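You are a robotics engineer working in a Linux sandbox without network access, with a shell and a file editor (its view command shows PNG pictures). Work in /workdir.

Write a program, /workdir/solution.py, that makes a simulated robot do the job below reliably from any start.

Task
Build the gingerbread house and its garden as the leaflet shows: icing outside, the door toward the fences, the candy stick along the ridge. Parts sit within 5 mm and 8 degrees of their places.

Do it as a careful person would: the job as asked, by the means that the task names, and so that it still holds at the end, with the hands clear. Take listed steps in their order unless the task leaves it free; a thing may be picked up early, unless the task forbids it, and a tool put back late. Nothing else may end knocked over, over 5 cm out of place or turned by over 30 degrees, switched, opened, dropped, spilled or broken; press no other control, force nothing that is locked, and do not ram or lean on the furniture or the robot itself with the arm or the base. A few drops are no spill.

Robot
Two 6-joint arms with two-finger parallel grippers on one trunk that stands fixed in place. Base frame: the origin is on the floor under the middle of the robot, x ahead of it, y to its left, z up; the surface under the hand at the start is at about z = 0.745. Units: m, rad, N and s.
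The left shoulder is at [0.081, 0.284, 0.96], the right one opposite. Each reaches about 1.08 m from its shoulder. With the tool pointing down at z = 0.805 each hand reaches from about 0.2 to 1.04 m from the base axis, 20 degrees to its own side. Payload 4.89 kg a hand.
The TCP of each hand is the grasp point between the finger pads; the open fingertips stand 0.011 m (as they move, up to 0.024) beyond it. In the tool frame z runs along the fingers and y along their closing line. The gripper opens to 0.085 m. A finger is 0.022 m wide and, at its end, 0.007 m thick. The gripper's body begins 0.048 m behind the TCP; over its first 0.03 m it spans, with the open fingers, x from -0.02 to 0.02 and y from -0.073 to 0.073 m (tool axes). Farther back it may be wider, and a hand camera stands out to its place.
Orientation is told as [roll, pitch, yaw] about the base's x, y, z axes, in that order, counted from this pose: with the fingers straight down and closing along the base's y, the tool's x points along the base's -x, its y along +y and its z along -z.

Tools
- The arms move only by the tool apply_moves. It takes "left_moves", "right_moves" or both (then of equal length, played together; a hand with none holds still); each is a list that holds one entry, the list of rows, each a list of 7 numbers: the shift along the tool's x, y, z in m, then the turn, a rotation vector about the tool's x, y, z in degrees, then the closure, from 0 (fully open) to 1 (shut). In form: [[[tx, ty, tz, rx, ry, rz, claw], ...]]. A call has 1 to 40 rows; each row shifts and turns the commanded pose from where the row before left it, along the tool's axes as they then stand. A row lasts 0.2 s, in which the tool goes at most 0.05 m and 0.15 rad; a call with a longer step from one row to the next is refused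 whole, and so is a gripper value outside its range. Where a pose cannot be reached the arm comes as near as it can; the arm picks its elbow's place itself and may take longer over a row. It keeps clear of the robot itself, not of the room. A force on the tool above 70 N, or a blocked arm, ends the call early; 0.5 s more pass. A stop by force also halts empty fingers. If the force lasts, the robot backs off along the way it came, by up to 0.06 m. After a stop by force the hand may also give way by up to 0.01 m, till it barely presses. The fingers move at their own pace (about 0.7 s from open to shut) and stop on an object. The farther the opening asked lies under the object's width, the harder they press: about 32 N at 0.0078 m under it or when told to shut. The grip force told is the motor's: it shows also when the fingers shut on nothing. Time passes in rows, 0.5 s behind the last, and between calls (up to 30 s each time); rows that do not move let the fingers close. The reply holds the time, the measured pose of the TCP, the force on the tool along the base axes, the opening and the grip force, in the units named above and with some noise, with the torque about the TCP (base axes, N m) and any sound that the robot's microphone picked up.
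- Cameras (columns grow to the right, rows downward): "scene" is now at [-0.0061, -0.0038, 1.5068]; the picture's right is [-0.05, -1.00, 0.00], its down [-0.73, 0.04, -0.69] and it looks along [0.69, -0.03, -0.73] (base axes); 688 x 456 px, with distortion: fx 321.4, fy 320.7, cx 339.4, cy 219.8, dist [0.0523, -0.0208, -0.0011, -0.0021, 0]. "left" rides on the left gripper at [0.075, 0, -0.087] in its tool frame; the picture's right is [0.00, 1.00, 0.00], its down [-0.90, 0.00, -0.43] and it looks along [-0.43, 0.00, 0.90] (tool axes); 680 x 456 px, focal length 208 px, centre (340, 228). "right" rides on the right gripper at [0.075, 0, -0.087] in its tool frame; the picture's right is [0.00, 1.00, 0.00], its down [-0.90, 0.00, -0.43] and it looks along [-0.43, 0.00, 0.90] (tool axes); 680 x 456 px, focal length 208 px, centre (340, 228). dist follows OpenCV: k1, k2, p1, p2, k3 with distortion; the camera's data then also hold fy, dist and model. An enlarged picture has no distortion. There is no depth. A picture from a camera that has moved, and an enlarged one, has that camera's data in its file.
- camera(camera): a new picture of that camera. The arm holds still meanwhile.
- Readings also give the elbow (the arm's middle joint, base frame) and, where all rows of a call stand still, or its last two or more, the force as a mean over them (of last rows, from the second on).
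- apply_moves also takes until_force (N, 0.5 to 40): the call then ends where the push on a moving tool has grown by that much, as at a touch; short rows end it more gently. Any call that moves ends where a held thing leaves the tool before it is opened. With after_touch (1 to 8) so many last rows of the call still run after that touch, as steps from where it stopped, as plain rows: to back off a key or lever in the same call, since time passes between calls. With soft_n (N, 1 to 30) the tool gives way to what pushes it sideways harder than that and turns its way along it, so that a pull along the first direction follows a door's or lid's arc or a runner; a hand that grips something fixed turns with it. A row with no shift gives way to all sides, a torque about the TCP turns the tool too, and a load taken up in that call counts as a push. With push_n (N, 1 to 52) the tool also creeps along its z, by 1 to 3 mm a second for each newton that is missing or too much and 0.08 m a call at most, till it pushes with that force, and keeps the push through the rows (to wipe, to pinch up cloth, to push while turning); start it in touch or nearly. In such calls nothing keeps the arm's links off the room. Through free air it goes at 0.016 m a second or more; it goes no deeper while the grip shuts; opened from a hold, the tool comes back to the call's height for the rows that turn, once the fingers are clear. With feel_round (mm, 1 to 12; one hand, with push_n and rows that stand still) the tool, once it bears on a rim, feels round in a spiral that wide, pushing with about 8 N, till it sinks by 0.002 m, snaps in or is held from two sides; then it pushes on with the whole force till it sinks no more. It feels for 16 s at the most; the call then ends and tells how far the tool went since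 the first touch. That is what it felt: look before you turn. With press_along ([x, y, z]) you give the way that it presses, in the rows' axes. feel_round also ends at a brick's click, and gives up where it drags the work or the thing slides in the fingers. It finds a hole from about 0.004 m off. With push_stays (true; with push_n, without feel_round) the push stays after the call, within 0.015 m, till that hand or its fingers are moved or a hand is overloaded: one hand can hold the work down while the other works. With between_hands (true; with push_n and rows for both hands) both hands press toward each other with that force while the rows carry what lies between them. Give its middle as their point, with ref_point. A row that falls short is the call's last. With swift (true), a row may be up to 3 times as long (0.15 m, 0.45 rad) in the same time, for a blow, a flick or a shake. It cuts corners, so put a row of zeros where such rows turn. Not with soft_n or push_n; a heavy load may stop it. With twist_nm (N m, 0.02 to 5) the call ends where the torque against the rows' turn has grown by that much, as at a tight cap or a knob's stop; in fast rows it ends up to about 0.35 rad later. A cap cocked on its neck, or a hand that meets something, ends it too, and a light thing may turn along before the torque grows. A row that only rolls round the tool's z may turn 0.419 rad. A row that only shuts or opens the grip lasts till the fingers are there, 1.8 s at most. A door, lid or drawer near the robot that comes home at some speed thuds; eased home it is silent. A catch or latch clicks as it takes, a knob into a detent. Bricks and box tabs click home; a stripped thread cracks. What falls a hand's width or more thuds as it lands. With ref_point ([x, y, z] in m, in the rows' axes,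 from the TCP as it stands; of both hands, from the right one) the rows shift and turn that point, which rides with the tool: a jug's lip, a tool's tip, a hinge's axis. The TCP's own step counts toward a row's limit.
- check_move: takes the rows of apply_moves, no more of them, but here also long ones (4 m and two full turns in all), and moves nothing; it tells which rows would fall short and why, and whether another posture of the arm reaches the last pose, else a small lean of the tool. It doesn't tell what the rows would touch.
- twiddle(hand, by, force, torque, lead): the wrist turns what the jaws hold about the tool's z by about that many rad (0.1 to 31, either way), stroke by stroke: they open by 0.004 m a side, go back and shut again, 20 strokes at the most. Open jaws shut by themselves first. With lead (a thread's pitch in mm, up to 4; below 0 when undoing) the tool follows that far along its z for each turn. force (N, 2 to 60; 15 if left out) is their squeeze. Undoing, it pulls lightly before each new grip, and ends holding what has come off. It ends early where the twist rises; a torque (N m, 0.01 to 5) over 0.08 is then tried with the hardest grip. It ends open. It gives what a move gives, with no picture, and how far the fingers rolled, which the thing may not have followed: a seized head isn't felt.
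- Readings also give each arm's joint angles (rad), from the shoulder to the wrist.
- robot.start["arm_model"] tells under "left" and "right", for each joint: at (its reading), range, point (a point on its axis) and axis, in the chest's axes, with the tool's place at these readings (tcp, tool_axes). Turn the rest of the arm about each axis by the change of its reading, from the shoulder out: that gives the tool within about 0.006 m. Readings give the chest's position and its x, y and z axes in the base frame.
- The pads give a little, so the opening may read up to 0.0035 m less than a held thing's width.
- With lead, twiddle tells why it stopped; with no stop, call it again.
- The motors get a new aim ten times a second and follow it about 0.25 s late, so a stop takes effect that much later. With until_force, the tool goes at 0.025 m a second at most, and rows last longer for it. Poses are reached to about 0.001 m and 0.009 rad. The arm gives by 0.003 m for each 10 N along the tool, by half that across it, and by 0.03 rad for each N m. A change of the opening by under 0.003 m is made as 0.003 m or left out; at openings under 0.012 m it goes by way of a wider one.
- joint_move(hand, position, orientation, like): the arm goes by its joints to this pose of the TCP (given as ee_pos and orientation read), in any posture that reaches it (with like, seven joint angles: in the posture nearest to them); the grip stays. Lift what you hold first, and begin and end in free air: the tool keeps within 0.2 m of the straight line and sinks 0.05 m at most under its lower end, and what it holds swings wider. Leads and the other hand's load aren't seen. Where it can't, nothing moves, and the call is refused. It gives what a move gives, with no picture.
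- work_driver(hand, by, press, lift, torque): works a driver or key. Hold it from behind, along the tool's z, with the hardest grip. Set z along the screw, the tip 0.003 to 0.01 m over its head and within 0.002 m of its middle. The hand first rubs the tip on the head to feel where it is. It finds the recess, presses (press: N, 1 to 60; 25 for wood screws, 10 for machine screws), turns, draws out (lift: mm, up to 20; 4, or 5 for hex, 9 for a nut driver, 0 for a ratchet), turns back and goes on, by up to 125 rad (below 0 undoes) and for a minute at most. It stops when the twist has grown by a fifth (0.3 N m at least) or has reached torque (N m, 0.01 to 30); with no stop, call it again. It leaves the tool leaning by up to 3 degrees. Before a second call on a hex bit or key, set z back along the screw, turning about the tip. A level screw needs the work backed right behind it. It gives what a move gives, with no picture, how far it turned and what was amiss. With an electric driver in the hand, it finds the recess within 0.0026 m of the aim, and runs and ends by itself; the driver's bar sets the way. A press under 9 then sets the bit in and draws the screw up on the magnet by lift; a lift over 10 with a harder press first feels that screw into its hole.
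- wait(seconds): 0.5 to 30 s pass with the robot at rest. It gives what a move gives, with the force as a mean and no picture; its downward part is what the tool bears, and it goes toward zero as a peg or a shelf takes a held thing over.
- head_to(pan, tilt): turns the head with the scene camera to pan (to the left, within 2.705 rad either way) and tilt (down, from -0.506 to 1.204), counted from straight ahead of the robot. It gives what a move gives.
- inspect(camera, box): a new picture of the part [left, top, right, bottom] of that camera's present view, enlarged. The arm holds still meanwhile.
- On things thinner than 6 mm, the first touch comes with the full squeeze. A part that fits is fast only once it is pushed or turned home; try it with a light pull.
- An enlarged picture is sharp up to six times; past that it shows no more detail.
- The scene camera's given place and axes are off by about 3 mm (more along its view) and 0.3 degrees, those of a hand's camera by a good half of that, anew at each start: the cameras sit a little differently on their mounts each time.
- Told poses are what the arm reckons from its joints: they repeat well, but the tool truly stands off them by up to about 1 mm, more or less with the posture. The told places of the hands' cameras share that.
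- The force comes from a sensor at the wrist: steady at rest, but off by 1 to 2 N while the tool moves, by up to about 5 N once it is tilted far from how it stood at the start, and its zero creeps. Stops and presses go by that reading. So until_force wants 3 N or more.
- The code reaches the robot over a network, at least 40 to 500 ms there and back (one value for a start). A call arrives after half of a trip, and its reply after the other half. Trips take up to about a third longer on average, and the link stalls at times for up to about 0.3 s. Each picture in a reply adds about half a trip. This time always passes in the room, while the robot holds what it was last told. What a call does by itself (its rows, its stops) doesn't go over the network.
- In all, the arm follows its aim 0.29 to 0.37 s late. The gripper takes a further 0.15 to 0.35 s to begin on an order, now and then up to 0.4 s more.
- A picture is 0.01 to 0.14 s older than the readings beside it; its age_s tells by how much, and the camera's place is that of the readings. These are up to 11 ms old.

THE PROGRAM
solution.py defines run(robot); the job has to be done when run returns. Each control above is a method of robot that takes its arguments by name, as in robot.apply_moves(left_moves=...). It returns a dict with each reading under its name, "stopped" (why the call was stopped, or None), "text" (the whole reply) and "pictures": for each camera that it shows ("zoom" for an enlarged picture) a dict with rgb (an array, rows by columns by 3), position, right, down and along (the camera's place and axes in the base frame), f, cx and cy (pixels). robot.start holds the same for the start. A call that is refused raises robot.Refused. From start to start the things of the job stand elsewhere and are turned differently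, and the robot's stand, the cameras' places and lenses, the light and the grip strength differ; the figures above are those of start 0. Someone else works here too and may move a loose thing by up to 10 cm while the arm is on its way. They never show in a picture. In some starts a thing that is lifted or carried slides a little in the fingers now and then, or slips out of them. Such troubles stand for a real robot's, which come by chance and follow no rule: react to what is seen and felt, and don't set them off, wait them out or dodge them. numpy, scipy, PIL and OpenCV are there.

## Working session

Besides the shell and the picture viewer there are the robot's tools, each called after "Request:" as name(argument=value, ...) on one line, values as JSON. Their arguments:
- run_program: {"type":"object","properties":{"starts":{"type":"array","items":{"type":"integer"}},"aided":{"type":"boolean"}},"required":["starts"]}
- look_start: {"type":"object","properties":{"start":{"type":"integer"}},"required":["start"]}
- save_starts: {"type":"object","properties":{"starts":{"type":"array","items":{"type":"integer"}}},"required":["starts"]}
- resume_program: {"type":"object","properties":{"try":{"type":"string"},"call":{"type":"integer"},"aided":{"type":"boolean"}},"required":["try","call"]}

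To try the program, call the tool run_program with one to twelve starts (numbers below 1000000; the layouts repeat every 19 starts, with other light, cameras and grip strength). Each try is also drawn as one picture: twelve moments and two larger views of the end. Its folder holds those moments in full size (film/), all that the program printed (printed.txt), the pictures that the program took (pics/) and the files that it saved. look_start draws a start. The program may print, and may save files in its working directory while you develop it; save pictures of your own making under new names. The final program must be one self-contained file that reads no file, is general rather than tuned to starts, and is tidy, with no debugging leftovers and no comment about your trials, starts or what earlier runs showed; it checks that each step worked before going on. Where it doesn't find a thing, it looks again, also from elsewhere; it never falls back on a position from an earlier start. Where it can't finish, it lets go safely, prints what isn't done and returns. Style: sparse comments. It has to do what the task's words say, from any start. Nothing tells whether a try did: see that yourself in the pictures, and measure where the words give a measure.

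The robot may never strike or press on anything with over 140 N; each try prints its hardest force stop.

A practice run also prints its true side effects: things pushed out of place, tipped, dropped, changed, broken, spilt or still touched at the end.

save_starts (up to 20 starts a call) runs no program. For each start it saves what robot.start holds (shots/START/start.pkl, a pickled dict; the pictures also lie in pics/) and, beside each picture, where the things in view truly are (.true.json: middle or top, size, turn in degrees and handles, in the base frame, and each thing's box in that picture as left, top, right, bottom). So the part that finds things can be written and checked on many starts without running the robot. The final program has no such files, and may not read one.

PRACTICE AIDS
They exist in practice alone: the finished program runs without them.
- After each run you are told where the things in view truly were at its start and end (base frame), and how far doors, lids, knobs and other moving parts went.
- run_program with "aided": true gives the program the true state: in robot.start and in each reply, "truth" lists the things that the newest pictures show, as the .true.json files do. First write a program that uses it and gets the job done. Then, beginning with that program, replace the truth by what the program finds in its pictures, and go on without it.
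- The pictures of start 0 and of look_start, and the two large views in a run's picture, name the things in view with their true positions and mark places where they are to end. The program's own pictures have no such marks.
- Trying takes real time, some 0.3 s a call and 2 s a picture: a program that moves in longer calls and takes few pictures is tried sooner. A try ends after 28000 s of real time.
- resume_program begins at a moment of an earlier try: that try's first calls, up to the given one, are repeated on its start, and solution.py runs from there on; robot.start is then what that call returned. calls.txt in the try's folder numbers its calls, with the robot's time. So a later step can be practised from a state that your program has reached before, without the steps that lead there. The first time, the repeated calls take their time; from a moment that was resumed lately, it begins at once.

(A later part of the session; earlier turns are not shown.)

```bash
cd /workdir; cat dev/src/e_world.py dev/src/f_plan.py
```

```text
# ---------------------------------------------------------------- what stands where

CELL = 4 * MM
GRID = np.stack(np.meshgrid(np.arange(0.3, 1.15, CELL), np.arange(-0.8, 0.7, CELL)), -1)
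COUNTS = {kind: sum(kind == other for other, _ in SLOTS["base"]) for kind, _ in SLOTS["base"]}
SPOT_OF = {"lollipop": ("red", 90, 700), "roof": ("green", 70, 600), "candy": ("white", 40, 2500)}


def plan_view(views, z):
    points = np.dstack([GRID, np.full(GRID.shape[:2], z)])
    rgb = np.zeros(points.shape, np.float32)
    for view in views:
        uv = view.project(points)
        rgb[view.shows(uv)] = view.colours(uv)[view.shows(uv)]
    return rgb


def matches(layer, patches, yaws, count):
    """The best places of a pattern of rectangles (x0, x1, y0, y1, weight) in a plan view."""
    half = int(max(np.hypot(max(-x0, x1), max(-y0, y1)) for x0, x1, y0, y1, _ in patches) * MM / CELL)
    padded = np.pad(layer.astype(np.float32), half)
    cells = np.stack(np.meshgrid(*[np.arange(-half, half + 1) * CELL / MM] * 2), -1)
    scores = []
    for yaw in yaws:
        x, y = np.moveaxis(cells @ turn(Z, yaw * DEG)[:2, :2], -1, 0)
        pattern = np.zeros(x.shape, np.float32)
        for x0, x1, y0, y1, weight in patches:
            pattern[(x > x0) & (x < x1) & (y > y0) & (y < y1)] = weight
        scores.append(cv2.matchTemplate(padded, pattern / pattern[pattern > 0].sum(), cv2.TM_CCORR))
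    best, which, found = np.max(scores, 0), np.argmax(scores, 0), []
    for _ in range(count):
        k = np.unravel_index(best.argmax(), best.shape)
        found.append(shift(*GRID[k], FLOOR) @ turn(Z, yaws[which[k]] * DEG))
        best[np.linalg.norm(GRID - GRID[k], axis=2) < 0.2] = -np.inf
    return found


def around(centre, radius, low, high):
    return np.array([(centre[0] + x, centre[1] + y, z) for x in (-radius, radius) for y in (-radius, radius)
                     for z in (low, high)])


def level(T):
    return shift(*T[:2, 3], FLOOR) @ turn(Z, yaw_of(T))


def likenesses(kind, pose):
    """The poses in which a part looks the same as at this one."""
    yaws = {"lollipop": range(0, 360, 15), "gable": (0,), "side": (0,)}.get(kind, (0, 180))
    return [pose @ at(0, 0, 0, yaw) for yaw in yaws]


class Part(Body):
    """Its board is the one that it stands in; its goal is the leaflet's place that it fills."""

    def __init__(self, kind, pose, board=None):
        super().__init__(SHAPES[kind], pose)
        self.kind, self.board, self.goal = kind, board, None
        self.mark, self.match, self.studied = None, 0.0, False

    def expect(self, mm, deg):
        """Sets the error of the pose about the part's middle; round parts have none about their axis."""
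        self.error = slack(mm, deg) * {"lollipop": (1, 1, 1, 1, 1, 0), "candy": (1, 1, 1, 1, 0, 1)}.get(self.kind, 1)
        self.pivot = shift(0, 0, HEAD_AT) if self.kind == "lollipop" else shift(self.shape.middle)
        return self

    def expect_slot(self):
        if self.kind in ("roof", "candy"):
            return self.expect((0.7, 3, 0.7), 0.8)
        self.expect((0.5, 0.35, 0.2), (1.2, 0.3, 0.5) if self.kind in OUTLINES else (2, 2, 1))
        self.pivot = np.eye(4)
        return self

    def fit(self, views, blockers):
        locate(views, self, blockers)
        self.match = colour_match(views, self, blockers)
        return self.score + self.match

    def refit(self, views, blockers, errors):
        """Fits within ever wider errors; a wider one has to do clearly better."""
        start, best = self.pose, None
        for error in errors:
            trial = copy(self)
            trial.pose, trial.error = start, error
            trial.fit(views, blockers)
            note('     try', fmt(inv(start) @ trial.pose), round(trial.score, 2), round(trial.match, 2), trial.count)  # DEV
            if best is None or trial.score + trial.match / 3 > best.score + best.match / 3 + 0.04:
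                best = trial
        vars(self).update(vars(best))
        return self.seen

    @property
    def seen(self):
        return bool(self.score > 0.72 and self.count > 40 or self.score > 0.45 and self.score + self.match > 1.05)

    def sits_at(self, pose):
        if self.kind in ("lollipop", "candy"):
            axis = 2 if self.kind == "lollipop" else 1
            angle = np.arccos(min(abs(pose[:3, axis] @ self.pose[:3, axis]), 1))
        else:
            angle = min(gap(self.pose, T)[1] for T in likenesses(self.kind, pose))
        return np.linalg.norm(carry(pose, self.shape.middle) - self.middle) < 3.3 * MM and angle < 6 * DEG

    def read_icing(self, views, blockers):
        """Turns a wall's pose so that its icing is on the -y face, and tells the door from the window."""
        width, height = {"gable": (26, 80), "side": (34, 50)}[self.kind]
        x, z = np.mgrid[-width:width, 14:height].reshape(2, -1)
        faces = {}
        for y in (-4, 4):
            points = carry(self.pose, np.c_[x, np.full(len(x), y), z] * MM)
            facing = [view for view in views if y * unit(view.pose[:3, 3] - self.middle) @ self.pose[:3, 1] > 1]
            rgb = np.vstack([np.zeros((0, 3))] + [
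                view.colours(view.project(points))[view.sees(points, [self, *blockers])] for view in facing])
            if len(rgb) > 0.35 * len(x):
                faces[y] = np.mean(rgb[:, 2] > 1.6 * np.median(rgb[:, 2]) + 8), rgb
                note('icing', self.kind, y, len(rgb), round(faces[y][0], 3), has_colour(rgb, "red").sum(), has_colour(rgb, "green").sum())  # DEV
        if faces:
            y = max(faces, key=lambda y: faces[y][0])
            share, rgb = faces[y]
            if (y > 0) == (share > 0.04):
                self.pose = self.pose @ at(0, 0, 0, 180)
            if self.kind == "side":
                self.mark = "windows"
            elif share > 0.04:
                red, green = (has_colour(rgb, colour).sum() for colour in ("red", "green"))
                self.mark = "door" if red > green + 3 else "window" if green > red + 3 else None


class World:
    def __init__(self):
        self.boards, self.leaflet, self.parts = {}, None, []

    def others(self, part=None):
        return [body for body in (*self.parts, *self.boards.values()) if body is not part]

    def missing(self, kind):
        return COUNTS[kind] - sum(part.kind == kind for part in self.parts)

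    def open_goals(self):
        """What is left of the first step that is not done."""
        left = ([goal for goal in step if all(part.goal is not goal for part in self.parts)] for step in STEPS)
        return next((goals for goals in left if goals), [])

    def move_board(self, board, before):
        for part in self.parts:
            if part.board is board:
                part.pose = board.pose @ inv(before) @ part.pose

    def track(self, views, board, mm, watching=()):
        """Refits a board near its known place, and sets the watching views by it; tells whether it is there."""
        before, blockers = board.pose, self.others(board)
        trial = Body(board.shape, level(before), slack((mm, mm, 0.5), (0.1, 0.1, mm * 0.3)))
        locate(views, trial, blockers)
        for view in watching:
            seen = locate([view], Body(board.shape, trial.pose, slack((1.5, 1.5, 0.7), (0.05, 0.05, 0.2))), blockers)
            view.pose = trial.pose @ inv(seen.pose) @ view.pose
        refine([*views, *watching], [trial], blockers, widths=(1.6, 1.0, 0.8))
        note('  board', fmt(inv(before) @ trial.pose), round(trial.score, 2), trial.count, *[fmt(inv(v.told @ v.camera.pose) @ v.pose)[[0, 1, 3, 4]] for v in watching])  # DEV
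        if trial.score > 0.68:
            board.pose = trial.pose
            self.move_board(board, before)
        return trial.score > 0.68

    def find_boards(self, views, names):
        rgb = plan_view(views, FLOOR + 0.004)
        bright = rgb[..., 1] > 0.75 * np.percentile(rgb[..., 1], 98.5)
        white, blue = has_colour(rgb, "white"), has_colour(rgb, "blue") & ~bright
        for name in names:
            if name == "base":
                pattern = [(-145, 145, -120, 120, -1.5), (-127, 127, -102, 102, 1)]
                places = matches(white & bright, pattern, np.arange(0, 180, 3), 2)
            else:
                pattern = [(-145, 145, -150, 150, -1.5), (-127, 127, -132, 132, 1)]
                places = matches(blue, pattern + [(*rail, -1) for rail in RAILS[name]], np.arange(0, 360, 3), 3)
            fits = [Body(SHAPES[name], T @ at(0, 0, 0, yaw), slack((6, 6, 3 * (not self.parts)), (0, 0, 1.5)))
                    for T in places for yaw in (0, 180)]
            board = self.boards.get(name)
            standing = [(part.shape, inv(board.pose) @ part.pose) for part in self.parts if board and part.board is board]
            if not self.parts and name != "base":
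                standing = [(SHAPES[kind], place) for kind, place in SLOTS[name] if kind in OUTLINES]
            for fit in fits:
                locate(views[1:], fit, [Body(shape, fit.pose @ place) for shape, place in standing])
            best = max(fits, key=lambda fit: fit.score * min(fit.count / 200, 1))
            note('board', name, fmt(best.pose), np.array([f.score for f in fits]))  # DEV
            if best.score < 0.55:
                raise Trouble(f"the {name} was not found")
            board = self.boards.setdefault(name, best)
            before, board.pose = board.pose, best.pose
            self.move_board(board, before)
        place, = matches(white, [(-240, 240, -25, 50, -1), (-215, 215, 0, 50, 1)], np.arange(-135, -44, 3), 1)
        self.leaflet = locate(views[:1], Body(SHAPES["leaflet"], place, slack((10, 8, 0), (0, 0, 2))))
        note('leaflet', fmt(self.leaflet.pose), self.leaflet.score)  # DEV

    def spots(self, views, kind):
        """Blobs of the kind's colour that no known part accounts for."""
        colour, least, most = SPOT_OF.get(kind, ("brown", 250, 12000))
        found = []
        for view in views:
            mask = has_colour(view.rgb, colour).astype(np.uint8)
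            covered = np.zeros_like(mask)
            for body in self.parts + view.hands + [self.boards["base"]] * (colour == "white"):
                tris = carry(body.pose, body.shape.tris)
                tris = tris[(carry(inv(view.pose), tris)[..., 2] > 0.01).all(1)]
                for triangle in view.project(tris).round().astype(np.int32):
                    cv2.fillConvexPoly(covered, triangle, 1)
            per_mm = view.f * MM / np.linalg.norm(view.at_height(view.centre, TABLE) - view.pose[:3, 3])
            brush = np.ones((int(2.5 * per_mm) | 1,) * 2, np.uint8)
            mask = cv2.morphologyEx(mask & ~cv2.dilate(covered, np.ones((5, 5))), cv2.MORPH_OPEN, brush)
            _, labels = cv2.connectedComponents(cv2.dilate(mask, brush, iterations=2 + int(per_mm < 1.2)))
            for label in range(1, labels.max() + 1):
                pixels = np.argwhere((labels == label) & (mask > 0))[:, ::-1]
                if least < len(pixels) / per_mm ** 2 < most:
                    found.append((len(pixels) / per_mm ** 2, view, pixels.mean(0)))
        return [(view, uv) for _, view, uv in sorted(found, key=lambda spot: -spot[0])]

    def ground(self, point):
        """The height of the table, or of the board's floor, under a point."""
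        for name, board in self.boards.items():
            if (abs(carry(inv(board.pose), point)[:2]) < board.shape.half[:2]).all():
                return FLOOR + BOARD_TOP * (name == "base")
        return TABLE

    def lying(self, kind, view, uv):
        """Guesses at a loose part whose blob shows at uv."""
        pose, height, yaws = {
            "lollipop": (turn(Y, 94 * DEG) @ shift(0, 0, -HEAD_AT), HEAD_RADIUS, range(0, 360, 20)),
            "roof": (at(0, 0, -16), 16 * MM, range(0, 180, 10)),
            "candy": (np.eye(4), 6 * MM, range(0, 180, 12)),
        }.get(kind, (turn(X, -np.pi / 2) @ shift(-SHAPES[kind].middle), THICK / 2, range(0, 360, 12)))
        point = view.at_height(uv, self.ground(view.at_height(uv, FLOOR + height)) + height)
        if not (0.35 < point[0] < 1.0 and abs(point[1]) < 0.75) or hidden(view.pose[:3, 3], point[None], self.parts)[0]:
            return []
        mm, deg = {"lollipop": (2.5, 7), "roof": ((2, 2, 1.5), (2, 2, 4)),
                   "candy": ((3, 14, 2), (3, 0, 5))}.get(kind, ((5, 2, 5), (5, 5, 5)))
        return [Part(kind, shift(point) @ turn(Z, yaw * DEG) @ pose).expect(mm, deg) for yaw in yaws]

    def forget_gone(self, views, held):
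        for part in [part for part in self.parts if part not in held]:
            trial = Part(part.kind, part.pose).expect(1, 1)
            trial.fit(views, self.others(part))
            note('still', part.kind, round(trial.score, 2), round(trial.match, 2), trial.count)  # DEV
            if trial.count > 25 and (trial.score + trial.match < 0.6 if part.goal else not trial.seen):
                self.parts.remove(part)

    def find_parts(self, views):
        """Adds the parts that the views show and that are not known yet: in slots, then loose ones."""
        for name in ("rack", "tray", "base"):
            board = self.boards[name]
            guesses = [Part(kind, board.pose @ place, board).expect_slot() for kind, place in SLOTS[name]
                       if all(gap(part.pose, board.pose @ place)[0] > 0.01 for part in self.parts)]
            for part in sorted(guesses, key=lambda part: part.middle[0]):
                if self.missing(part.kind) > 0:
                    part.fit(views, self.others())
                    note('slot', name, part.kind, round(part.score, 2), round(part.match, 2), part.count)  # DEV
                    self.parts += [part] * part.seen
        for kind in ("roof", "candy", "lollipop", *OUTLINES):
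            for view, uv in self.spots(views, kind)[:12] if self.missing(kind) > 0 else ():
                guesses = self.lying(kind, view, uv)
                if guesses and self.missing(kind) > 0:
                    best = max(guesses, key=lambda part: part.fit([view], self.others()))
                    best.expect(1.5, 3).fit(views, self.others())
                    note('loose', kind, best.middle / MM, best.pose[:3, 2], round(best.score, 2), round(best.match, 2), best.count)  # DEV
                    self.parts += [best] * best.seen
        self.sort_out(views)

    def sort_out(self, views):
        """Reads the walls' icing, and notes which of the leaflet's places are filled."""
        for part in self.parts:
            if part.kind in ("gable", "side") and not part.mark:
                part.read_icing(views, self.others(part))
        for part in self.parts:
            part.goal = next((goal for step in STEPS for goal in step if goal[:2] == (part.kind, part.mark)
                              and part.sits_at(self.boards["base"].pose @ goal[2])), None)


# ---------------------------------------------------------------- grasps and ways

class Grasp:
    """A pinch at a contact in the part's frame (z up, y the closing line); the pads end a depth under it.

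    The sizes are the part's width, then the openings to come with, to hold with and to let go with.
    """

    def __init__(self, contact, sizes, tilt, flip, depth=None, cost=0.0, firm=True):
        self.width, self.approach, self.squeeze, self.release = np.array(sizes) * MM
        self.contact, self.cost, self.firm = contact[:3, 3], cost, firm
        aside, beyond = 0.0, 10.0
        if depth is not None:
            lean = abs(tilt) * DEG
            aside = (11 - depth / np.sqrt(2)) * min(abs(tilt) / 45, 1)
            beyond = (depth - (11 - aside) * np.sin(lean)) / np.cos(lean)
        tip = at(-np.sign(tilt) * aside, 0, fingertip(self.width) / MM - beyond)
        self.tool = contact @ turn(Y, tilt * DEG) @ tip @ DOWN @ turn(Z, flip * DEG)


def grasps(part):
    kind, flips = part.kind, (0, 180)
    if kind in OUTLINES:
        height = {"gable": 78, "side": 43, "tree": 56, "man": 55, "fence": 29}[kind]
        return [Grasp(at(x, 0, height), (7, 24, 7, release), tilt, flip, cost=abs(x) / 10 + abs(tilt) / 15 + extra)
                for x in {"side": (0, -12, 12), "fence": (0, -10, 10)}.get(kind, (0,))
                for tilt in (0, -15, 15, -30, 30, -42, 42) for flip in flips
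                for release, extra in ((16, 0), (11, 1))]
    if kind == "roof":
        return [Grasp(at(0, 0, 14, yaw), (15.3, 28, 11, 23), tilt, flip, 5.3, abs(tilt) / 10 + extra)
                for yaw, tilts, extra in ((90, (0,), 0), (0, (0, -15, 15, -30, 30, -45, 45), 1))
                for tilt in tilts for flip in flips]
    if kind == "candy":
        return [Grasp(at(0, y, 0, 90), (12, 24, 9, 20), tilt, flip, 3 + abs(tilt) / 15, abs(y) / 5 + abs(tilt) / 10)
                for y in (0, -10, 10) for tilt in (0, -15, 15, -30, 30) for flip in flips]
    head = at(0, 0, 46)
    if part.pose[2, 2] > 0.85:
        return [Grasp(head @ at(0, 0, 0, yaw), (21, 34, 15, 30), tilt, flip, 8, tilt / 20)
                for yaw in range(0, 360, 30) for tilt in (0, 20, 40) for flip in flips]
    # On a lying lollipop, x runs along the stick toward its end.
    head = head @ turn(Z, np.arctan2(part.pose[2, 1], part.pose[2, 0])) @ turn(Y, np.pi / 2)
    firm = [Grasp(head, (21, approach, 15, 30), tilt, flip, depth, (34 - approach) / 6 + (8 - depth) / 2)
            for tilt in (-35, -45, -55) for flip in flips for approach in (34, 28) for depth in (8, 6.5)]
    light = [Grasp(head @ turn(X, roll * DEG), (21, approach, 15, 28), tilt, flip, depth,
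                   abs(roll) / 15 + (7 - depth) / 3 + (34 - approach) / 6, False)
             for roll, depth in ((0, 7), (0, 4.5), (9, 4), (-9, 4), (16, 2.5), (-16, 2.5))
             for tilt in ((0, -20, 20) if depth > 4 else (0,)) for flip in flips for approach in (34, 27)]
    stick = [Grasp(head @ at(x, 0) @ turn(X, roll * DEG), (5, 13, 2, 12), 0, flip, 3.5, 3 + abs(roll) / 15, False)
             for x in (25, 33, 41) for roll in (0, 20, -20) for flip in flips]
    ends = [Grasp(head @ at(17, y, 0, 90), (58, 65, 53, 64), 0, flip, depth,
                  4 + abs(y) / 6 + (5 - depth) / 3, False)
            for y in (0, -6, 6) for depth in (5, 2.5) for flip in flips]
    return firm + light + stick + ends


def squared(kind, hold, contact):
    """A part's pose in the tool once the pads have closed on it."""
    axis = hold[:3, 2 if kind in ("lollipop", "roof") else 1]
    flat = np.sign(axis[1]) * Y if abs(axis[1]) > 0.7 else unit(axis * (1, 0, 1))
    point = carry(hold, contact)
    return shift(point * (1, 0, 1)) @ turn(swing(axis, flat)) @ shift(-point) @ hold


def raised(T, height):
    return shift(0, 0, height) @ T


def lowest(T, opening, hold=None, load=None):
    corners = gripper_shape(opening).corners
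    if load:
        corners = np.vstack([corners, carry(hold, load.shape.corners)])
    return carry(T, corners)[:, 2].min()


def rise_over(part, grasp):
    """How far over its grasp the hand is clear of the part."""
    return max(part.corners[:, 2].max() + 0.012 - lowest(part.pose @ grasp.tool, grasp.approach), 0.02)


class Room:
    """What the arms have to keep clear of while one part is handled."""

    def __init__(self, world, part=None):
        self.parts = [other for other in world.parts if other is not part]
        self.points = np.vstack([np.zeros((0, 3))] + [carry(p.pose, p.shape.surface[0]) for p in self.parts])
        self.boxes = [(board.pose @ place, half) for board in world.boards.values() for place, half in board.shape.boxes]
        self.leaflet = [(world.leaflet.pose @ place, half + 0.012) for place, half in world.leaflet.shape.boxes]
        self.top = self.points[:, 2].max(initial=FLOOR + 0.105)

    def clearance(self, arm, T, opening, hold=None, load=None):
        """The gap between the hand at T and the things, up to 15 mm."""
        hand = gripper_shape(opening)
        boxes = hand.boxes + ([(hold @ shift(load.shape.middle), load.shape.half)] if load else [])
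        corners = carry(T, hand.corners)
        if load:
            corners = np.vstack([corners, carry(T @ hold, load.shape.surface[0][::10])])
        low, high = corners.min(0) - 0.015, corners.max(0) + 0.015
        near = self.points[((self.points > low) & (self.points < high)).all(1)]
        balls = arm.balls(T)
        gaps = [0.015, box_gap(carry(inv(T), near), boxes), box_gap(corners, self.leaflet),
                box_gap(balls[:, :3], self.leaflet) - 0.05, balls[:, 2].min() - 0.05 - TABLE - 0.015]
        if balls[:, 2].min() < self.top + 0.065 and len(self.points):
            gaps.append(np.linalg.norm(self.points[::5, None] - balls[-16:, :3], axis=2).min() - 0.055)
        if low[2] < FLOOR + 0.014:
            skin = carry(T, hand.surface[0])
            skin = skin[skin[:, 2] < FLOOR + 0.03]
            gaps += [box_gap(skin, self.boxes), skin[:, 2].min(initial=1) - TABLE]
        return min(gaps)

    def aloft(self, arm, q, *carried):
        """The posture, raised till the hand and its load are over everything."""
        lack = self.top + 0.022 - lowest(arm.pose_of(q), *carried)
        return arm.drawn_in(q + np.r_[0, 0, max(lack, 0), 0, 0, 0])

    def column(self, arm, T, *carried):
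        q = arm.posture(T)
        rise = self.aloft(arm, q, *carried)[2] - q[2]
        return [arm.drawn_in(q + np.r_[0, 0, h, 0, 0, 0], 0) for h in np.linspace(0, rise, int(rise / 0.02) + 2)]

    def free(self, arm, poses, *carried):
        return all(arm.spare(T) > -0.004 and self.clearance(arm, T, *carried) > 0.5 * MM for T in poses)

    def route(self, arm, start, end, *carried):
        """Rows from one pose to another: up, across over everything, and down. None if there is no way."""
        up, down = self.column(arm, start, *carried), self.column(arm, end, *carried)[::-1]
        if self.free(arm, arm.sweep(down), *carried):
            for inward in (0, 0.08, 0.2):
                across = [self.aloft(arm, up[-1] + (down[0] - up[-1]) * t - np.r_[inward * np.sin(np.pi * t), [0] * 5],
                                     *carried) for t in np.linspace(0, 1, 7)]
                if self.free(arm, arm.sweep(across), *carried):
                    return arm.sweep(up + across + down) + [end]
        return None


class Place:
    """A pose for a part on a board: in a slot of some depth, or laid down."""

    def __init__(self, board, local, depth):
        self.board, self.local, self.depth = board, local, depth
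        self.hover = depth + 0.006 if depth else 0.014

    @property
    def pose(self):
        return self.board.pose @ self.local


def slot_places(kind, board, locals_, alike=likenesses):
    return [Place(board, T, BOARD_TOP - T[2, 3] if kind not in ("roof", "candy") else 0.0)
            for local in locals_ for T in alike(kind, local)]


def rests(world, part):
    """Places on the rack and the tray where a part can wait to be taken anew."""
    if part.kind == "lollipop":
        roll = np.arctan2(part.pose[2, 1], part.pose[2, 0])
        lying = [turn(Y, tilt * DEG) @ turn(Z, np.pi - roll) @ shift(0, 0, -HEAD_AT) for tilt in (96, 106)]
        spots = [("rack", x, y) for x in (-70, 0, 70) for y in (-62.5, 2.5, 67.5)]
        spots += [("tray", x, y) for x in (-60, 20) for y in (-20, 50)]
        return [Place(world.boards[name], at(x, y, 10.5, yaw) @ at(-4, 0) @ T, 0.0)
                for name, x, y in spots for yaw in (55, 90, 125, 235, 270, 305) for T in lying]
    slots = {"tray": [("roof", at(x, 45)) for x in (-77, 28)] + SLOTS["tray"], "rack": SLOTS["rack"]}
    return [place for name in slots for place in slot_places(
        part.kind, world.boards[name], [T for kind, T in slots[name] if kind == part.kind],
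        lambda kind, T: likenesses("fence", T))]


class Plan:
    def __init__(self, arm, part, grasp, place, cost):
        self.arm, self.part, self.grasp, self.place, self.cost = arm, part, grasp, place, cost


def strain(arm, T, rise):
    """The cost of a pose for its lean and for want of reach; infinite where it cannot be taken."""
    spare = min(arm.spare(T), arm.spare(raised(T, rise)))
    return np.inf if spare < 0 else (np.arccos(min(-T[2, 2], 1)) / (35 * DEG)) ** 2 + max(1 - spare / 0.02, 0) * 2


def crowding(gap_size):
    return np.inf if gap_size < 0.9 * MM else 3 * max(1 - gap_size / (5 * MM), 0) ** 2


def blindness(room, eye, plan):
    """The cost of a plan for hiding a lollipop's foot, over its hole, from the head and from the hand."""
    pose = raised(plan.place.pose, plan.place.hover)
    T, foot = pose @ plan.grasp.tool, carry(pose, np.array([[0, 0, -0.001]]))
    bodies = [*room.parts, Body(plan.part.shape, pose), Body(gripper_shape(0.02, False), T)]
    return 1.5 * hidden(eye, foot, bodies, plan.arm.balls(T))[0] + 2.5 * hidden(carry(T, LENS), foot, bodies)[0]


def takes(world, arms, part, firm):
    """The arms and grasps with which a part can be taken, and their costs."""
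    room, found = Room(world, part), []
    for grasp in grasps(part):
        T = part.pose @ grasp.tool
        for arm in arms if grasp.firm or not firm else ():
            cost = grasp.cost + strain(arm, T, rise_over(part, grasp))
            if cost < np.inf:
                found.append((arm, grasp, cost + crowding(room.clearance(arm, T, grasp.approach))))
    return sorted((take for take in found if take[2] < np.inf), key=lambda take: take[2])


def best_plan(world, eye, part, options, places):
    """The cheapest of the ways to take a part together with one of the places, with free routes."""
    room, plans = Room(world, part), []
    drafts = [Plan(arm, part, grasp, place, cost + strain(arm, place.pose @ grasp.tool, place.hover))
              for arm, grasp, cost in options for place in places]
    for plan in sorted(drafts, key=lambda plan: plan.cost):
        if plan.cost == np.inf or len(plans) >= 8 and plan.cost > sorted(p.cost for p in plans)[3]:
            break
        T = plan.place.pose @ plan.grasp.tool
        plan.cost += crowding(room.clearance(plan.arm, T, plan.grasp.release))
        if plan.cost < np.inf:
            if part.kind == "lollipop" and plan.place.depth:
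                plan.cost += blindness(room, eye, plan)
            plans.append(plan)
    for plan in sorted(plans, key=lambda plan: plan.cost)[:12]:
        arm, grasp = plan.arm, plan.grasp
        pick, put = part.pose @ grasp.tool, plan.place.pose @ grasp.tool
        loaded = grasp.width, inv(grasp.tool), part
        if (room.route(arm, pick, raised(put, plan.place.hover), *loaded) and room.route(arm, arm.home, put, grasp.release)
                and (arm.load is part or room.route(arm, arm.home, pick, grasp.approach))):
            return plan
    return None


def detour(world, eye, part, options, arms, places):
    """A plan that sets a part down where it can be taken well for one of the places."""
    before, ranked = part.pose, []
    for rest in rests(world, part):
        part.pose = rest.pose
        T = rest.pose @ grasps(part)[0].tool
        ease = min(strain(arm, T @ turn(Z, flip), 0.03) for arm in arms for flip in (0, np.pi))
        ranked.append((ease + 3 * np.linalg.norm(rest.pose[:3, 3] - before[:3, 3]), rest))
    plans = []
    for ease, rest in sorted(ranked, key=lambda entry: entry[0]):
        part.pose = before
        first = len(plans) < 4 and best_plan(world, eye, part, options, [rest])
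        part.pose = rest.pose
        second = first and best_plan(world, eye, part, takes(world, arms, part, True), places)
        if second:
            first.cost += second.cost
            plans.append(first)
    part.pose = before
    return min(plans, key=lambda plan: plan.cost, default=None)
```

```bash
cd /workdir; cat dev/src/g_build.py dev/devlib.py; cat dev/mk.sh dev/lg.sh dev/ed.py
```

```text
# ---------------------------------------------------------------- the work

PECKS = [(0, 0), (0, 0), (1, 0), (-1, 0), (0, 0.8), (0, -0.8), (1.8, 0.4), (-1.8, -0.4), (1, -0.9), (-1, 0.9),
         (1, 1), (-1, -1), (2.6, 0), (-2.6, 0), (0, 1.7), (0, -1.7)]


class Builder:
    def __init__(self, robot):
        self.robot, self.world, self.calibrated = robot, World(), False
        self.arms = [Arm(robot, "left"), Arm(robot, "right")]
        self.cameras = {arm: Camera(robot, arm.name, robot.start["pictures"][arm.name], self.arms) for arm in self.arms}
        for arm in self.arms:
            arm.opening = 0.024
            arm.follow(arm.sweep([arm.posture(arm.pose), arm.posture(arm.home)]))
        robot.head_to(pan=0.0, tilt=0.85)
        self.scene = Camera(robot, "scene", robot.camera(camera="scene")["pictures"]["scene"], self.arms)

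    @property
    def base(self):
        return self.world.boards["base"]

    def travel(self, arm, T, stop_over=False, alone=False, **options):
        """Takes a hand to a pose, or to high over it."""
        if not alone:
            self.park([other for other in self.arms if other is not arm])
        room = Room(self.world, arm.load)
        carried = round(max(arm.width if arm.load else 0, arm.opening), 3), arm.hold, arm.load
        if stop_over:
            T = arm.pose_of(room.aloft(arm, arm.posture(T), *carried))
        poses = room.route(arm, arm.pose, T, *carried)
        if poses is None:
            raise Trouble("there is no free way for the arm")
        stopped = arm.follow(poses, **options)
        self.check_grip(arm)
        if arm.load:
            arm.load.pose = arm.pose @ arm.hold
        if stopped:
            raise Trouble("the arm was stopped on its way")

    def park(self, arms):
        for arm in arms:
            if arm.load:
                aside = (0.64, 0.42 * arm.side, 0.85)
                self.travel(arm, frame(arm.pose[:3, :3], aside), stop_over=True, alone=True)
            elif gap(arm.pose, arm.home)[0] > 0.02:
                self.travel(arm, arm.home, alone=True)

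    def look_over(self, arm, points, height, spin=0):
        """A view of the points from about over them, as near as the arm gets."""
        q = np.r_[points.mean(0)[:2], height + HAND, 0, np.pi / 2, spin * DEG]
        q[:2] -= 0.06 * arm.pose_of(q)[:2, 0]
        self.travel(arm, arm.pose_of(arm.drawn_in(q, 0.01)))
        return self.cameras[arm].look(points)

    def nearest_arm(self, point):
        return min(self.arms, key=lambda arm: np.linalg.norm(arm.shoulder - point) + bool(arm.load))

    def overview(self):
        whole = np.vstack([around((0.72, y), 0.3, TABLE, 1.0) for y in (-0.38, 0.32)])
        tiles = [around((0.68, y), 0.22, TABLE, TABLE + 0.08) for y in (0.34, -0.04, -0.42)]
        return [self.scene.look(points) for points in (whole, *tiles)]

    def calibrate(self):
        """Finds the boards, and how the cameras truly sit, from views with the wrists turned."""
        if self.world.leaflet:
            self.park(self.arms)
        world, scene = World(), self.scene
        for camera in (scene, *self.cameras.values()):
            camera.pose = np.eye(4)
        views = self.overview()
        world.find_boards(views, SLOTS)
        self.world, views, boards = world, views[1:], list(world.boards.values())

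        def adopt(true):
            change = level(true) @ inv(self.base.pose)
            scene.pose = inv(views[0].told) @ change @ views[0].told @ scene.pose
            for body in (*boards, *views[:3], *world.parts, world.leaflet):
                body.pose = change @ body.pose
            for board in boards:
                board.pose, board.error = level(board.pose), slack((1.5, 1.5, 0), (0, 0, 0.4))

        adopt(self.base.pose)
        scene.balance(views, self.base)
        refine(views, boards, cameras=[scene])
        world.find_parts(views)
        for arm in self.arms:
            own = [self.look_over(arm, self.base.corners, *pose) for pose in ((0.93, -100), (1.02, 0), (0.93, 100))]
            self.cameras[arm].balance(own, self.base)
            fits = [locate([view], Body(self.base.shape, self.base.pose, slack((5, 5, 2), (0.2, 0.2, 0.6))))
                    for view in own]
            note('calib', [(fmt(f.pose), round(f.score, 2)) for f in fits])  # DEV
            if min(fit.score for fit in fits) < 0.6:
                raise Trouble("a hand's camera did not find the base")
            if arm is self.arms[0]:
                adopt(self.base.pose @ to_pose(np.mean([to_twist(inv(self.base.pose) @ fit.pose) for fit in fits], 0)))
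            views += own
            refine(views, [self.base], world.others(self.base), [scene, *self.cameras.values()],
                   widths=(5, 3, 2, 1.3, 0.8))
            note('calib', fmt(self.base.pose), round(self.base.score, 2), fmt(scene.pose), fmt(self.cameras[arm].pose))  # DEV
            if self.base.score < 0.88:
                raise Trouble("the cameras do not agree on the base")
        world.parts, self.calibrated = [], True

    def watch(self, points, arm=None):
        """Views of the points by the head, if a hand is at work, and by the parked hands."""
        cameras = [self.scene] * bool(arm) + [self.cameras[other] for other in self.arms if other is not arm]
        views = [camera.look(points) for camera in cameras]
        for view in views:
            view.error = slack(1, 0.1)
        return views

    def survey(self):
        """Looks over the table with the arms aside."""
        self.park(self.arms)
        world, held = self.world, [arm.load for arm in self.arms]
        whole, *tiles = self.overview()
        sides = self.watch(np.vstack([self.base.corners, around(self.base.middle, 0.05, TABLE, TABLE + 0.12)]))
        lost = [name for name, board in world.boards.items() if not world.track(tiles, board, 2, sides * (name == "base"))]
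        world.find_boards([whole, *tiles], lost)
        world.forget_gone(tiles + sides, held)
        world.find_parts(tiles + sides)
        show('survey', tiles + sides, world.others())  # DEV
        note('SURVEY missing', {k: world.missing(k) for k in COUNTS if world.missing(k)}, 'placed', sum(bool(p.goal) for p in world.parts))  # DEV

    def search(self, kind):
        """Looks for missing parts with the hands' cameras."""
        for y in (0.14, 0.38, -0.1, -0.36):
            for x in (0.56, 0.8):
                if self.world.missing(kind) > 0:
                    area = around((x, y), 0.17, TABLE, TABLE)
                    self.world.find_parts([self.look_over(self.nearest_arm(area.mean(0)), area, 0.97)])

    def study(self, part):
        """Measures a loose part, or reads a wall's icing, from close by."""
        world, arm = self.world, self.nearest_arm(part.middle)
        area = np.vstack([part.corners, around(part.middle, 0.045, TABLE, TABLE)])
        self.park(self.arms)
        views = [self.scene.look(area)] + [
            self.look_over(arm, area + step * part.pose[:3, 1] * (part.board is not None), 0.89, spin)
            for step, spin in ((-0.06, -70), (0.06, 70))]
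        part.expect(2.5, 6).fit(views, world.others(part))
        note('study', part.kind, part.middle / MM, part.pose[:3, 2], round(part.score, 2), round(part.match, 2), part.count, part.spread / slack(1, 1))  # DEV
        show('study_' + part.kind, views, [part], world.others())  # DEV
        if not part.seen:
            world.parts.remove(part)
            raise Trouble(f"a {part.kind} is not where it was")
        part.studied = True
        world.sort_out(views)

    def measure(self, arm, points, board):
        """Views of the points by the hand and by those who watch, with the board refitted in them."""
        centre = points.mean(0)
        own = [self.cameras[arm].look(np.vstack([points, around(centre, 0.09, TABLE, TABLE)]))]
        own[0].error = slack(0.02, 0.003)
        watching = self.watch(np.vstack([points, around(centre, 0.06, TABLE, TABLE + 0.016)]), arm)
        if board and not self.world.track(own, board, 1.2, watching):
            show('lost', own + watching, [board], self.world.others())  # DEV
            raise Trouble("a board is not where it was")
        return own + watching

    def recheck(self, arm, part):
        """Refits a part that is about to be taken."""
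        world, views = self.world, self.measure(arm, part.corners, part.board)
        (part.expect_slot() if part.board else part.expect(1, 1.5)).fit(views, world.others(part))
        note('fetch', part.kind, fmt(part.pose), round(part.score, 2), round(part.match, 2), part.count)  # DEV
        show('fetch_' + part.kind, views, [part] + [part.board] * bool(part.board), world.others())  # DEV
        if not part.seen:
            world.parts.remove(part)
            raise Trouble(f"a {part.kind} is not where it was")

    def fetch(self, plan):
        arm, part, grasp = plan.arm, plan.part, plan.grasp
        arm.opening, rise = grasp.approach, rise_over(part, grasp)
        self.travel(arm, raised(part.pose @ grasp.tool, rise), stop_over=True)
        self.recheck(arm, part)
        self.travel(arm, raised(part.pose @ grasp.tool, rise), until_force=6)
        self.recheck(arm, part)
        T, tips = part.pose @ grasp.tool, fingertip(grasp.width) * Z
        if Room(self.world, part).clearance(arm, T, grasp.approach) < 0.3 * MM:
            raise Trouble("there is no room for the fingers")
        arm.turn_to(raised(T, rise), 0.015)
        stopped = arm.lower(raised(T, 0.007), tips, 0.005, until_force=5) or arm.lower(T, tips, 0.0015, until_force=4)
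        if stopped and arm.pose[2, 3] > T[2, 3] + 0.002:
            raise Trouble("the fingers met something")
        arm.pinch(grasp.squeeze)
        if not (arm.holds() and abs(arm.width - grasp.width) < 0.0036):
            arm.grip(grasp.approach)
            raise Trouble("the grip missed")
        arm.load, arm.grasp, arm.hold = part, grasp, squared(part.kind, inv(arm.pose) @ part.pose, grasp.contact)
        part.board = part.goal = None
        note('hold', fmt(inv(arm.pose) @ part.pose @ grasp.tool))  # DEV
        if arm.rise(0.016):
            raise Trouble("the part did not come up")

    def sight(self, arm, place, within=0.0):
        """Measures the held part, which may have slid between the pads, against the place's board."""
        part, world = arm.load, self.world
        part.pose = arm.pose @ arm.hold
        views = self.measure(arm, np.vstack([part.corners, carry(place.pose, part.shape.corners)]), place.board)
        give = 0.3 if part.kind in OUTLINES else 1.5
        part.pivot = inv(arm.hold) @ shift(carry(arm.hold, arm.grasp.contact))
        errors = [slack((mm, 0.4, mm), (give, deg, give)) for mm, deg in ((0.7, 0.7), (2.5, 3), (6, 12))]
        seen = part.refit(views, world.others(part), errors)
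        note('sight', part.kind, fmt(inv(arm.pose @ arm.hold) @ part.pose), round(part.score, 2), round(part.match, 2), 'SLID' * bool(gap(arm.pose @ arm.hold, part.pose)[0] > 0.002))  # DEV
        show('sight_' + part.kind, views, [part, place.board], world.others(part))  # DEV
        if not seen and part.match < 0.6:
            raise Trouble("the part is not in the hand as it was")
        if seen and np.linalg.norm(part.corners - carry(arm.pose @ arm.hold, part.shape.corners), axis=1).max() > within:
            arm.hold = inv(arm.pose) @ part.pose

    def seat(self, arm, pose, drops=(0,)):
        """The tool's pose that has the held part at a pose, or as little over it as the fingers need."""
        room = Room(self.world, arm.load)
        for drop in drops:
            T = raised(pose, drop) @ inv(arm.hold)
            if arm.spare(T) > -0.003 and room.clearance(arm, T, arm.grasp.release) > 0.2 * MM:
                return T
        raise Trouble("there is no room for the fingers")

    def insert(self, arm, place):
        """Sets the held part into its slot, trying beside it where it lands on the rim."""
        def height():
            return (arm.pose @ arm.hold)[2, 3] - place.pose[2, 3]

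        drops = np.arange(0, place.depth - 0.004, 0.0015)
        for x, y in PECKS:
            self.seat(arm, place.pose, drops)
            T, foot = place.pose @ at(x, y) @ inv(arm.hold), arm.hold[:3, 3]
            arm.turn_to(raised(T, place.hover))
            stopped = arm.lower(raised(T, place.depth + 0.0025), foot, 0.004, until_force=4)
            note('over', (x, y), fmt(inv(place.pose) @ arm.pose @ arm.hold))  # DEV
            free = arm.force[2]
            stopped = stopped or arm.lower(raised(T, place.depth - 0.004), foot, 0.0013, until_force=3)
            self.check_grip(arm)
            if stopped or arm.force[2] > free + 0.7:
                self.sight(arm, place)
            if height() < place.depth - 0.0022:
                depth = arm.pose[2, 3] - self.seat(arm, place.pose, drops)[2, 3]
                arm.lower(raised(arm.pose, -depth - 0.0005), foot, 0.0016, until_force=5)
                note('down', fmt(inv(place.pose) @ arm.pose @ arm.hold))  # DEV
                return
            arm.rise(place.hover - height())
        raise Trouble("the part did not go into its slot")

    def lay(self, arm, place):
        T, middle = self.seat(arm, place.pose), carry(arm.hold, arm.load.shape.middle)
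        arm.turn_to(raised(T, place.hover))
        if not arm.lower(raised(T, 0.007), middle, 0.004, until_force=4):
            arm.lower(raised(T, 0.002 if arm.load.kind == "candy" else -0.001), middle, 0.0013, until_force=3)
        note('laid', fmt(inv(place.pose) @ arm.pose @ arm.hold))  # DEV
        self.check_grip(arm)
        if arm.pose[2, 3] > T[2, 3] + 0.004:
            raise Trouble("the part met something")

    def put(self, plan):
        arm, part, grasp, place, world = plan.arm, plan.part, plan.grasp, plan.place, self.world
        self.travel(arm, raised(place.pose @ inv(arm.hold), place.hover), stop_over=True)
        self.sight(arm, place, 0.0035)
        self.travel(arm, raised(place.pose @ inv(arm.hold), place.hover), until_force=6)
        self.sight(arm, place)
        if place.depth:
            self.insert(arm, place)
        else:
            self.lay(arm, place)
        arm.load = arm.hold = None
        part.pose, part.studied = place.pose, False
        part.board = place.board if place.depth or place.board is self.base else None
        arm.grip(grasp.release)
        arm.rise(rise_over(part, grasp), 0.008)
        views = self.measure(arm, part.corners, place.board)
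        seen = part.refit(views, world.others(part), [part.expect(*error).error for error in ((0.8, 1), (3, 5))])
        note('placed', part.kind, fmt(inv(place.pose) @ part.pose), round(part.score, 2), round(part.match, 2))  # DEV
        show('placed_' + part.kind, views, [part, place.board], world.others())  # DEV
        if not seen:
            world.parts.remove(part)
            raise Trouble(f"a {part.kind} did not stay where it was put")
        part.studied = True
        world.sort_out(views)

    def next_plan(self, goals):
        """The best move toward one of the open places of a step."""
        world, eye, kind = self.world, self.scene.whole.pose[:3, 3], goals[0][0]
        holder = next((arm for arm in self.arms if arm.load), None)
        if holder:
            parts = [holder.load]
        else:
            self.search(kind)
            for part in [part for part in world.parts if part.kind == kind and not part.goal and not part.studied]:
                if kind in ("gable", "side") and not part.mark or kind != "roof" and not part.board:
                    self.study(part)
            marks = [goal[1] for goal in goals if goal[0] == kind]
            parts = [part for part in world.parts if part.kind == kind and not part.goal and part.mark in marks]
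            parts = [part for part in parts if part.mark == marks[0]]
        direct, indirect = [], []
        for part in parts:
            places = slot_places(part.kind, self.base, [goal[2] for goal in goals if goal[:2] == (part.kind, part.mark)])
            if holder:
                part.pose, grasp = holder.pose @ holder.hold, copy(holder.grasp)
                grasp.tool = inv(holder.hold)
                firm, options = [(holder, grasp, 0.0)] * grasp.firm, [(holder, grasp, 0.0)]
            else:
                options = takes(world, self.arms, part, False)
                firm = [option for option in options if option[1].firm]
            direct.append(best_plan(world, eye, part, firm, places))
            indirect.append((part, options, places))
        plan = min(filter(None, direct), key=lambda plan: plan.cost, default=None)
        for part, options, places in indirect:
            plan = plan or detour(world, eye, part, options, self.arms, places)
        if not plan:
            raise Trouble(f"no {kind} was found that can be moved to its place")
        note('PLAN', kind, plan.arm.name, round(plan.cost, 1), fmt(plan.grasp.tool), plan.grasp.approach, plan.grasp.release, 'to', fmt(plan.place.local), 'lean', [round(np.arccos(min(1, -(T @ plan.grasp.tool)[2, 2])) / DEG) for T in (plan.part.pose, plan.place.pose)])  # DEV
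        return plan

    def check_grip(self, arm):
        if arm.load and not arm.holds():
            part, arm.load, arm.hold = arm.load, None, None
            self.world.parts.remove(part)
            arm.grip(arm.grasp.release)
            raise Trouble(f"a {part.kind} slipped out of the fingers")

    def build(self):
        setbacks = most = 0
        while setbacks < 4:
            try:
                for arm in self.arms:
                    self.check_grip(arm)
                if not self.calibrated:
                    self.calibrate()
                self.survey()
                if not self.world.open_goals():
                    return
                for _ in range(24):
                    if self.world.open_goals():
                        plan = self.next_plan(self.world.open_goals())
                        if not plan.arm.load:
                            self.fetch(plan)
                        self.put(plan)
                        if sum(bool(part.goal) for part in self.world.parts) > most:
                            setbacks, most = 0, most + 1
            except (Trouble, self.robot.Refused) as trouble:
                note('TROUBLE', trouble)  # DEV
                print(f"Looking again: {trouble}.")
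            setbacks += 1
        print("Not done:", ", ".join(goal[0] for goal in self.world.open_goals()))


def run(robot):
    robot = Recorder(robot)  # DEV
    Builder(robot).build()


import pickle, time, os
T0 = time.time()
def note(*a):
    with np.printoptions(precision=2, suppress=True, linewidth=250, legacy='1.25'):
        a = [' '.join(str(x).split()).replace('[ ', '[') if isinstance(x, np.ndarray) else x for x in a]
        print(*a, file=open('log.txt', 'a'))
def fmt(T):
    d = to_twist(T); return np.r_[d[:3] / MM, d[3:] / DEG]
def log(arm, r, options):
    extra = [(k, v) for k, v in r.items() if not k.startswith(('left_', 'right_', 'left j', 'right j', 'chest', 'head')) and k not in ('t', 'text', 'stopped', 'pictures', 'truth')]
    note('    #%d' % Recorder.n, r['t'], arm.name[0], arm.pose[:3, 3] / MM, 'F', arm.force, 'w %.1f' % (arm.width / MM), 'g', r[arm.name + '_grip_force'], options or '', (r['stopped'] or '')[:110].replace('the force on the tool changed by as much as was asked', 'TOUCH').split('; the command')[0], [k for k, v in extra if not k.startswith('stopped in')] or '')
def show(tag, views, bodies, blockers=()):
    ims = []
    for view in views:
        im = view.rgb[:, :, ::-1].clip(0, 255).astype(np.uint8).copy()
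        for b in bodies:
            _, uv, n, t = edge_samples(view, b, [*bodies, *blockers], 6)
            if not len(uv): continue
            off, w = edge_peaks(edge_strength(view, uv, n, t, 4))
            for p, o in zip(uv.round().astype(int), ((w > 0.12) & (abs(off) < 1.5)).any(1)):
                cv2.circle(im, (int(p[0]), int(p[1])), 1, (0, 255, 0) if o else (255, 0, 255), -1)
        ims.append(cv2.resize(im, (680, 456)))
    ims += [ims[0] * 0] * (len(ims) % 2)
    cv2.imwrite('s%03d_%s.jpg' % (Recorder.n, tag), np.vstack([np.hstack(ims[k:k + 2]) for k in range(0, len(ims), 2)]))
class Recorder:
    n = 0
    def __init__(s, robot):
        s.r = robot; s.start = robot.start; s.Refused = robot.Refused; s.f = None if os.environ.get('REPLAY') else open('calls.pkl', 'wb'); s.dump('start', {}, robot.start)
    def dump(s, name, kw, reply):
        if not s.f: return
        r = dict(reply); r['pictures'] = {k: {**p, 'rgb': cv2.imencode('.jpg', p['rgb'], [1, 95, cv2.IMWRITE_JPEG_SAMPLING_FACTOR, cv2.IMWRITE_JPEG_SAMPLING_FACTOR_444])[1]} for k, p in (r.get('pictures') or {}).items()}
        pickle.dump((name, kw, r), s.f); s.f.flush()
    def __getattr__(s, name):
        def call(**kw):
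            reply = getattr(s.r, name)(**kw); Recorder.n += 1; s.dump(name, kw, reply); return reply
        return call
cd /workdir; cat dev/src/*.py dev/devlib.py $1 > solution.py; python3 -c "import solution"
# lg.sh run [pattern to drop]
sed -n '/^PLAN/,$p' /workdir/runs/$1/log.txt | grep -v -E "^(slot|loose|still|leaflet|icing)" | grep -v -E "${2:-zzzz}"

def sub(p, pairs):
    p='/workdir/dev/src/'+p; s=open(p).read()
    for a,b in pairs:
        assert s.count(a)==1,(p,a,s.count(a))
        s=s.replace(a,b)
    open(p,'w').write(s)
def between(p,a,b,new):
    p='/workdir/dev/src/'+p; s=open(p).read(); assert s.count(a)==1,(a,s.count(a)); i=s.index(a); j=s.index(b,i+1) if b else len(s)
    open(p,'w').write(s[:i]+new+s[j:])
```

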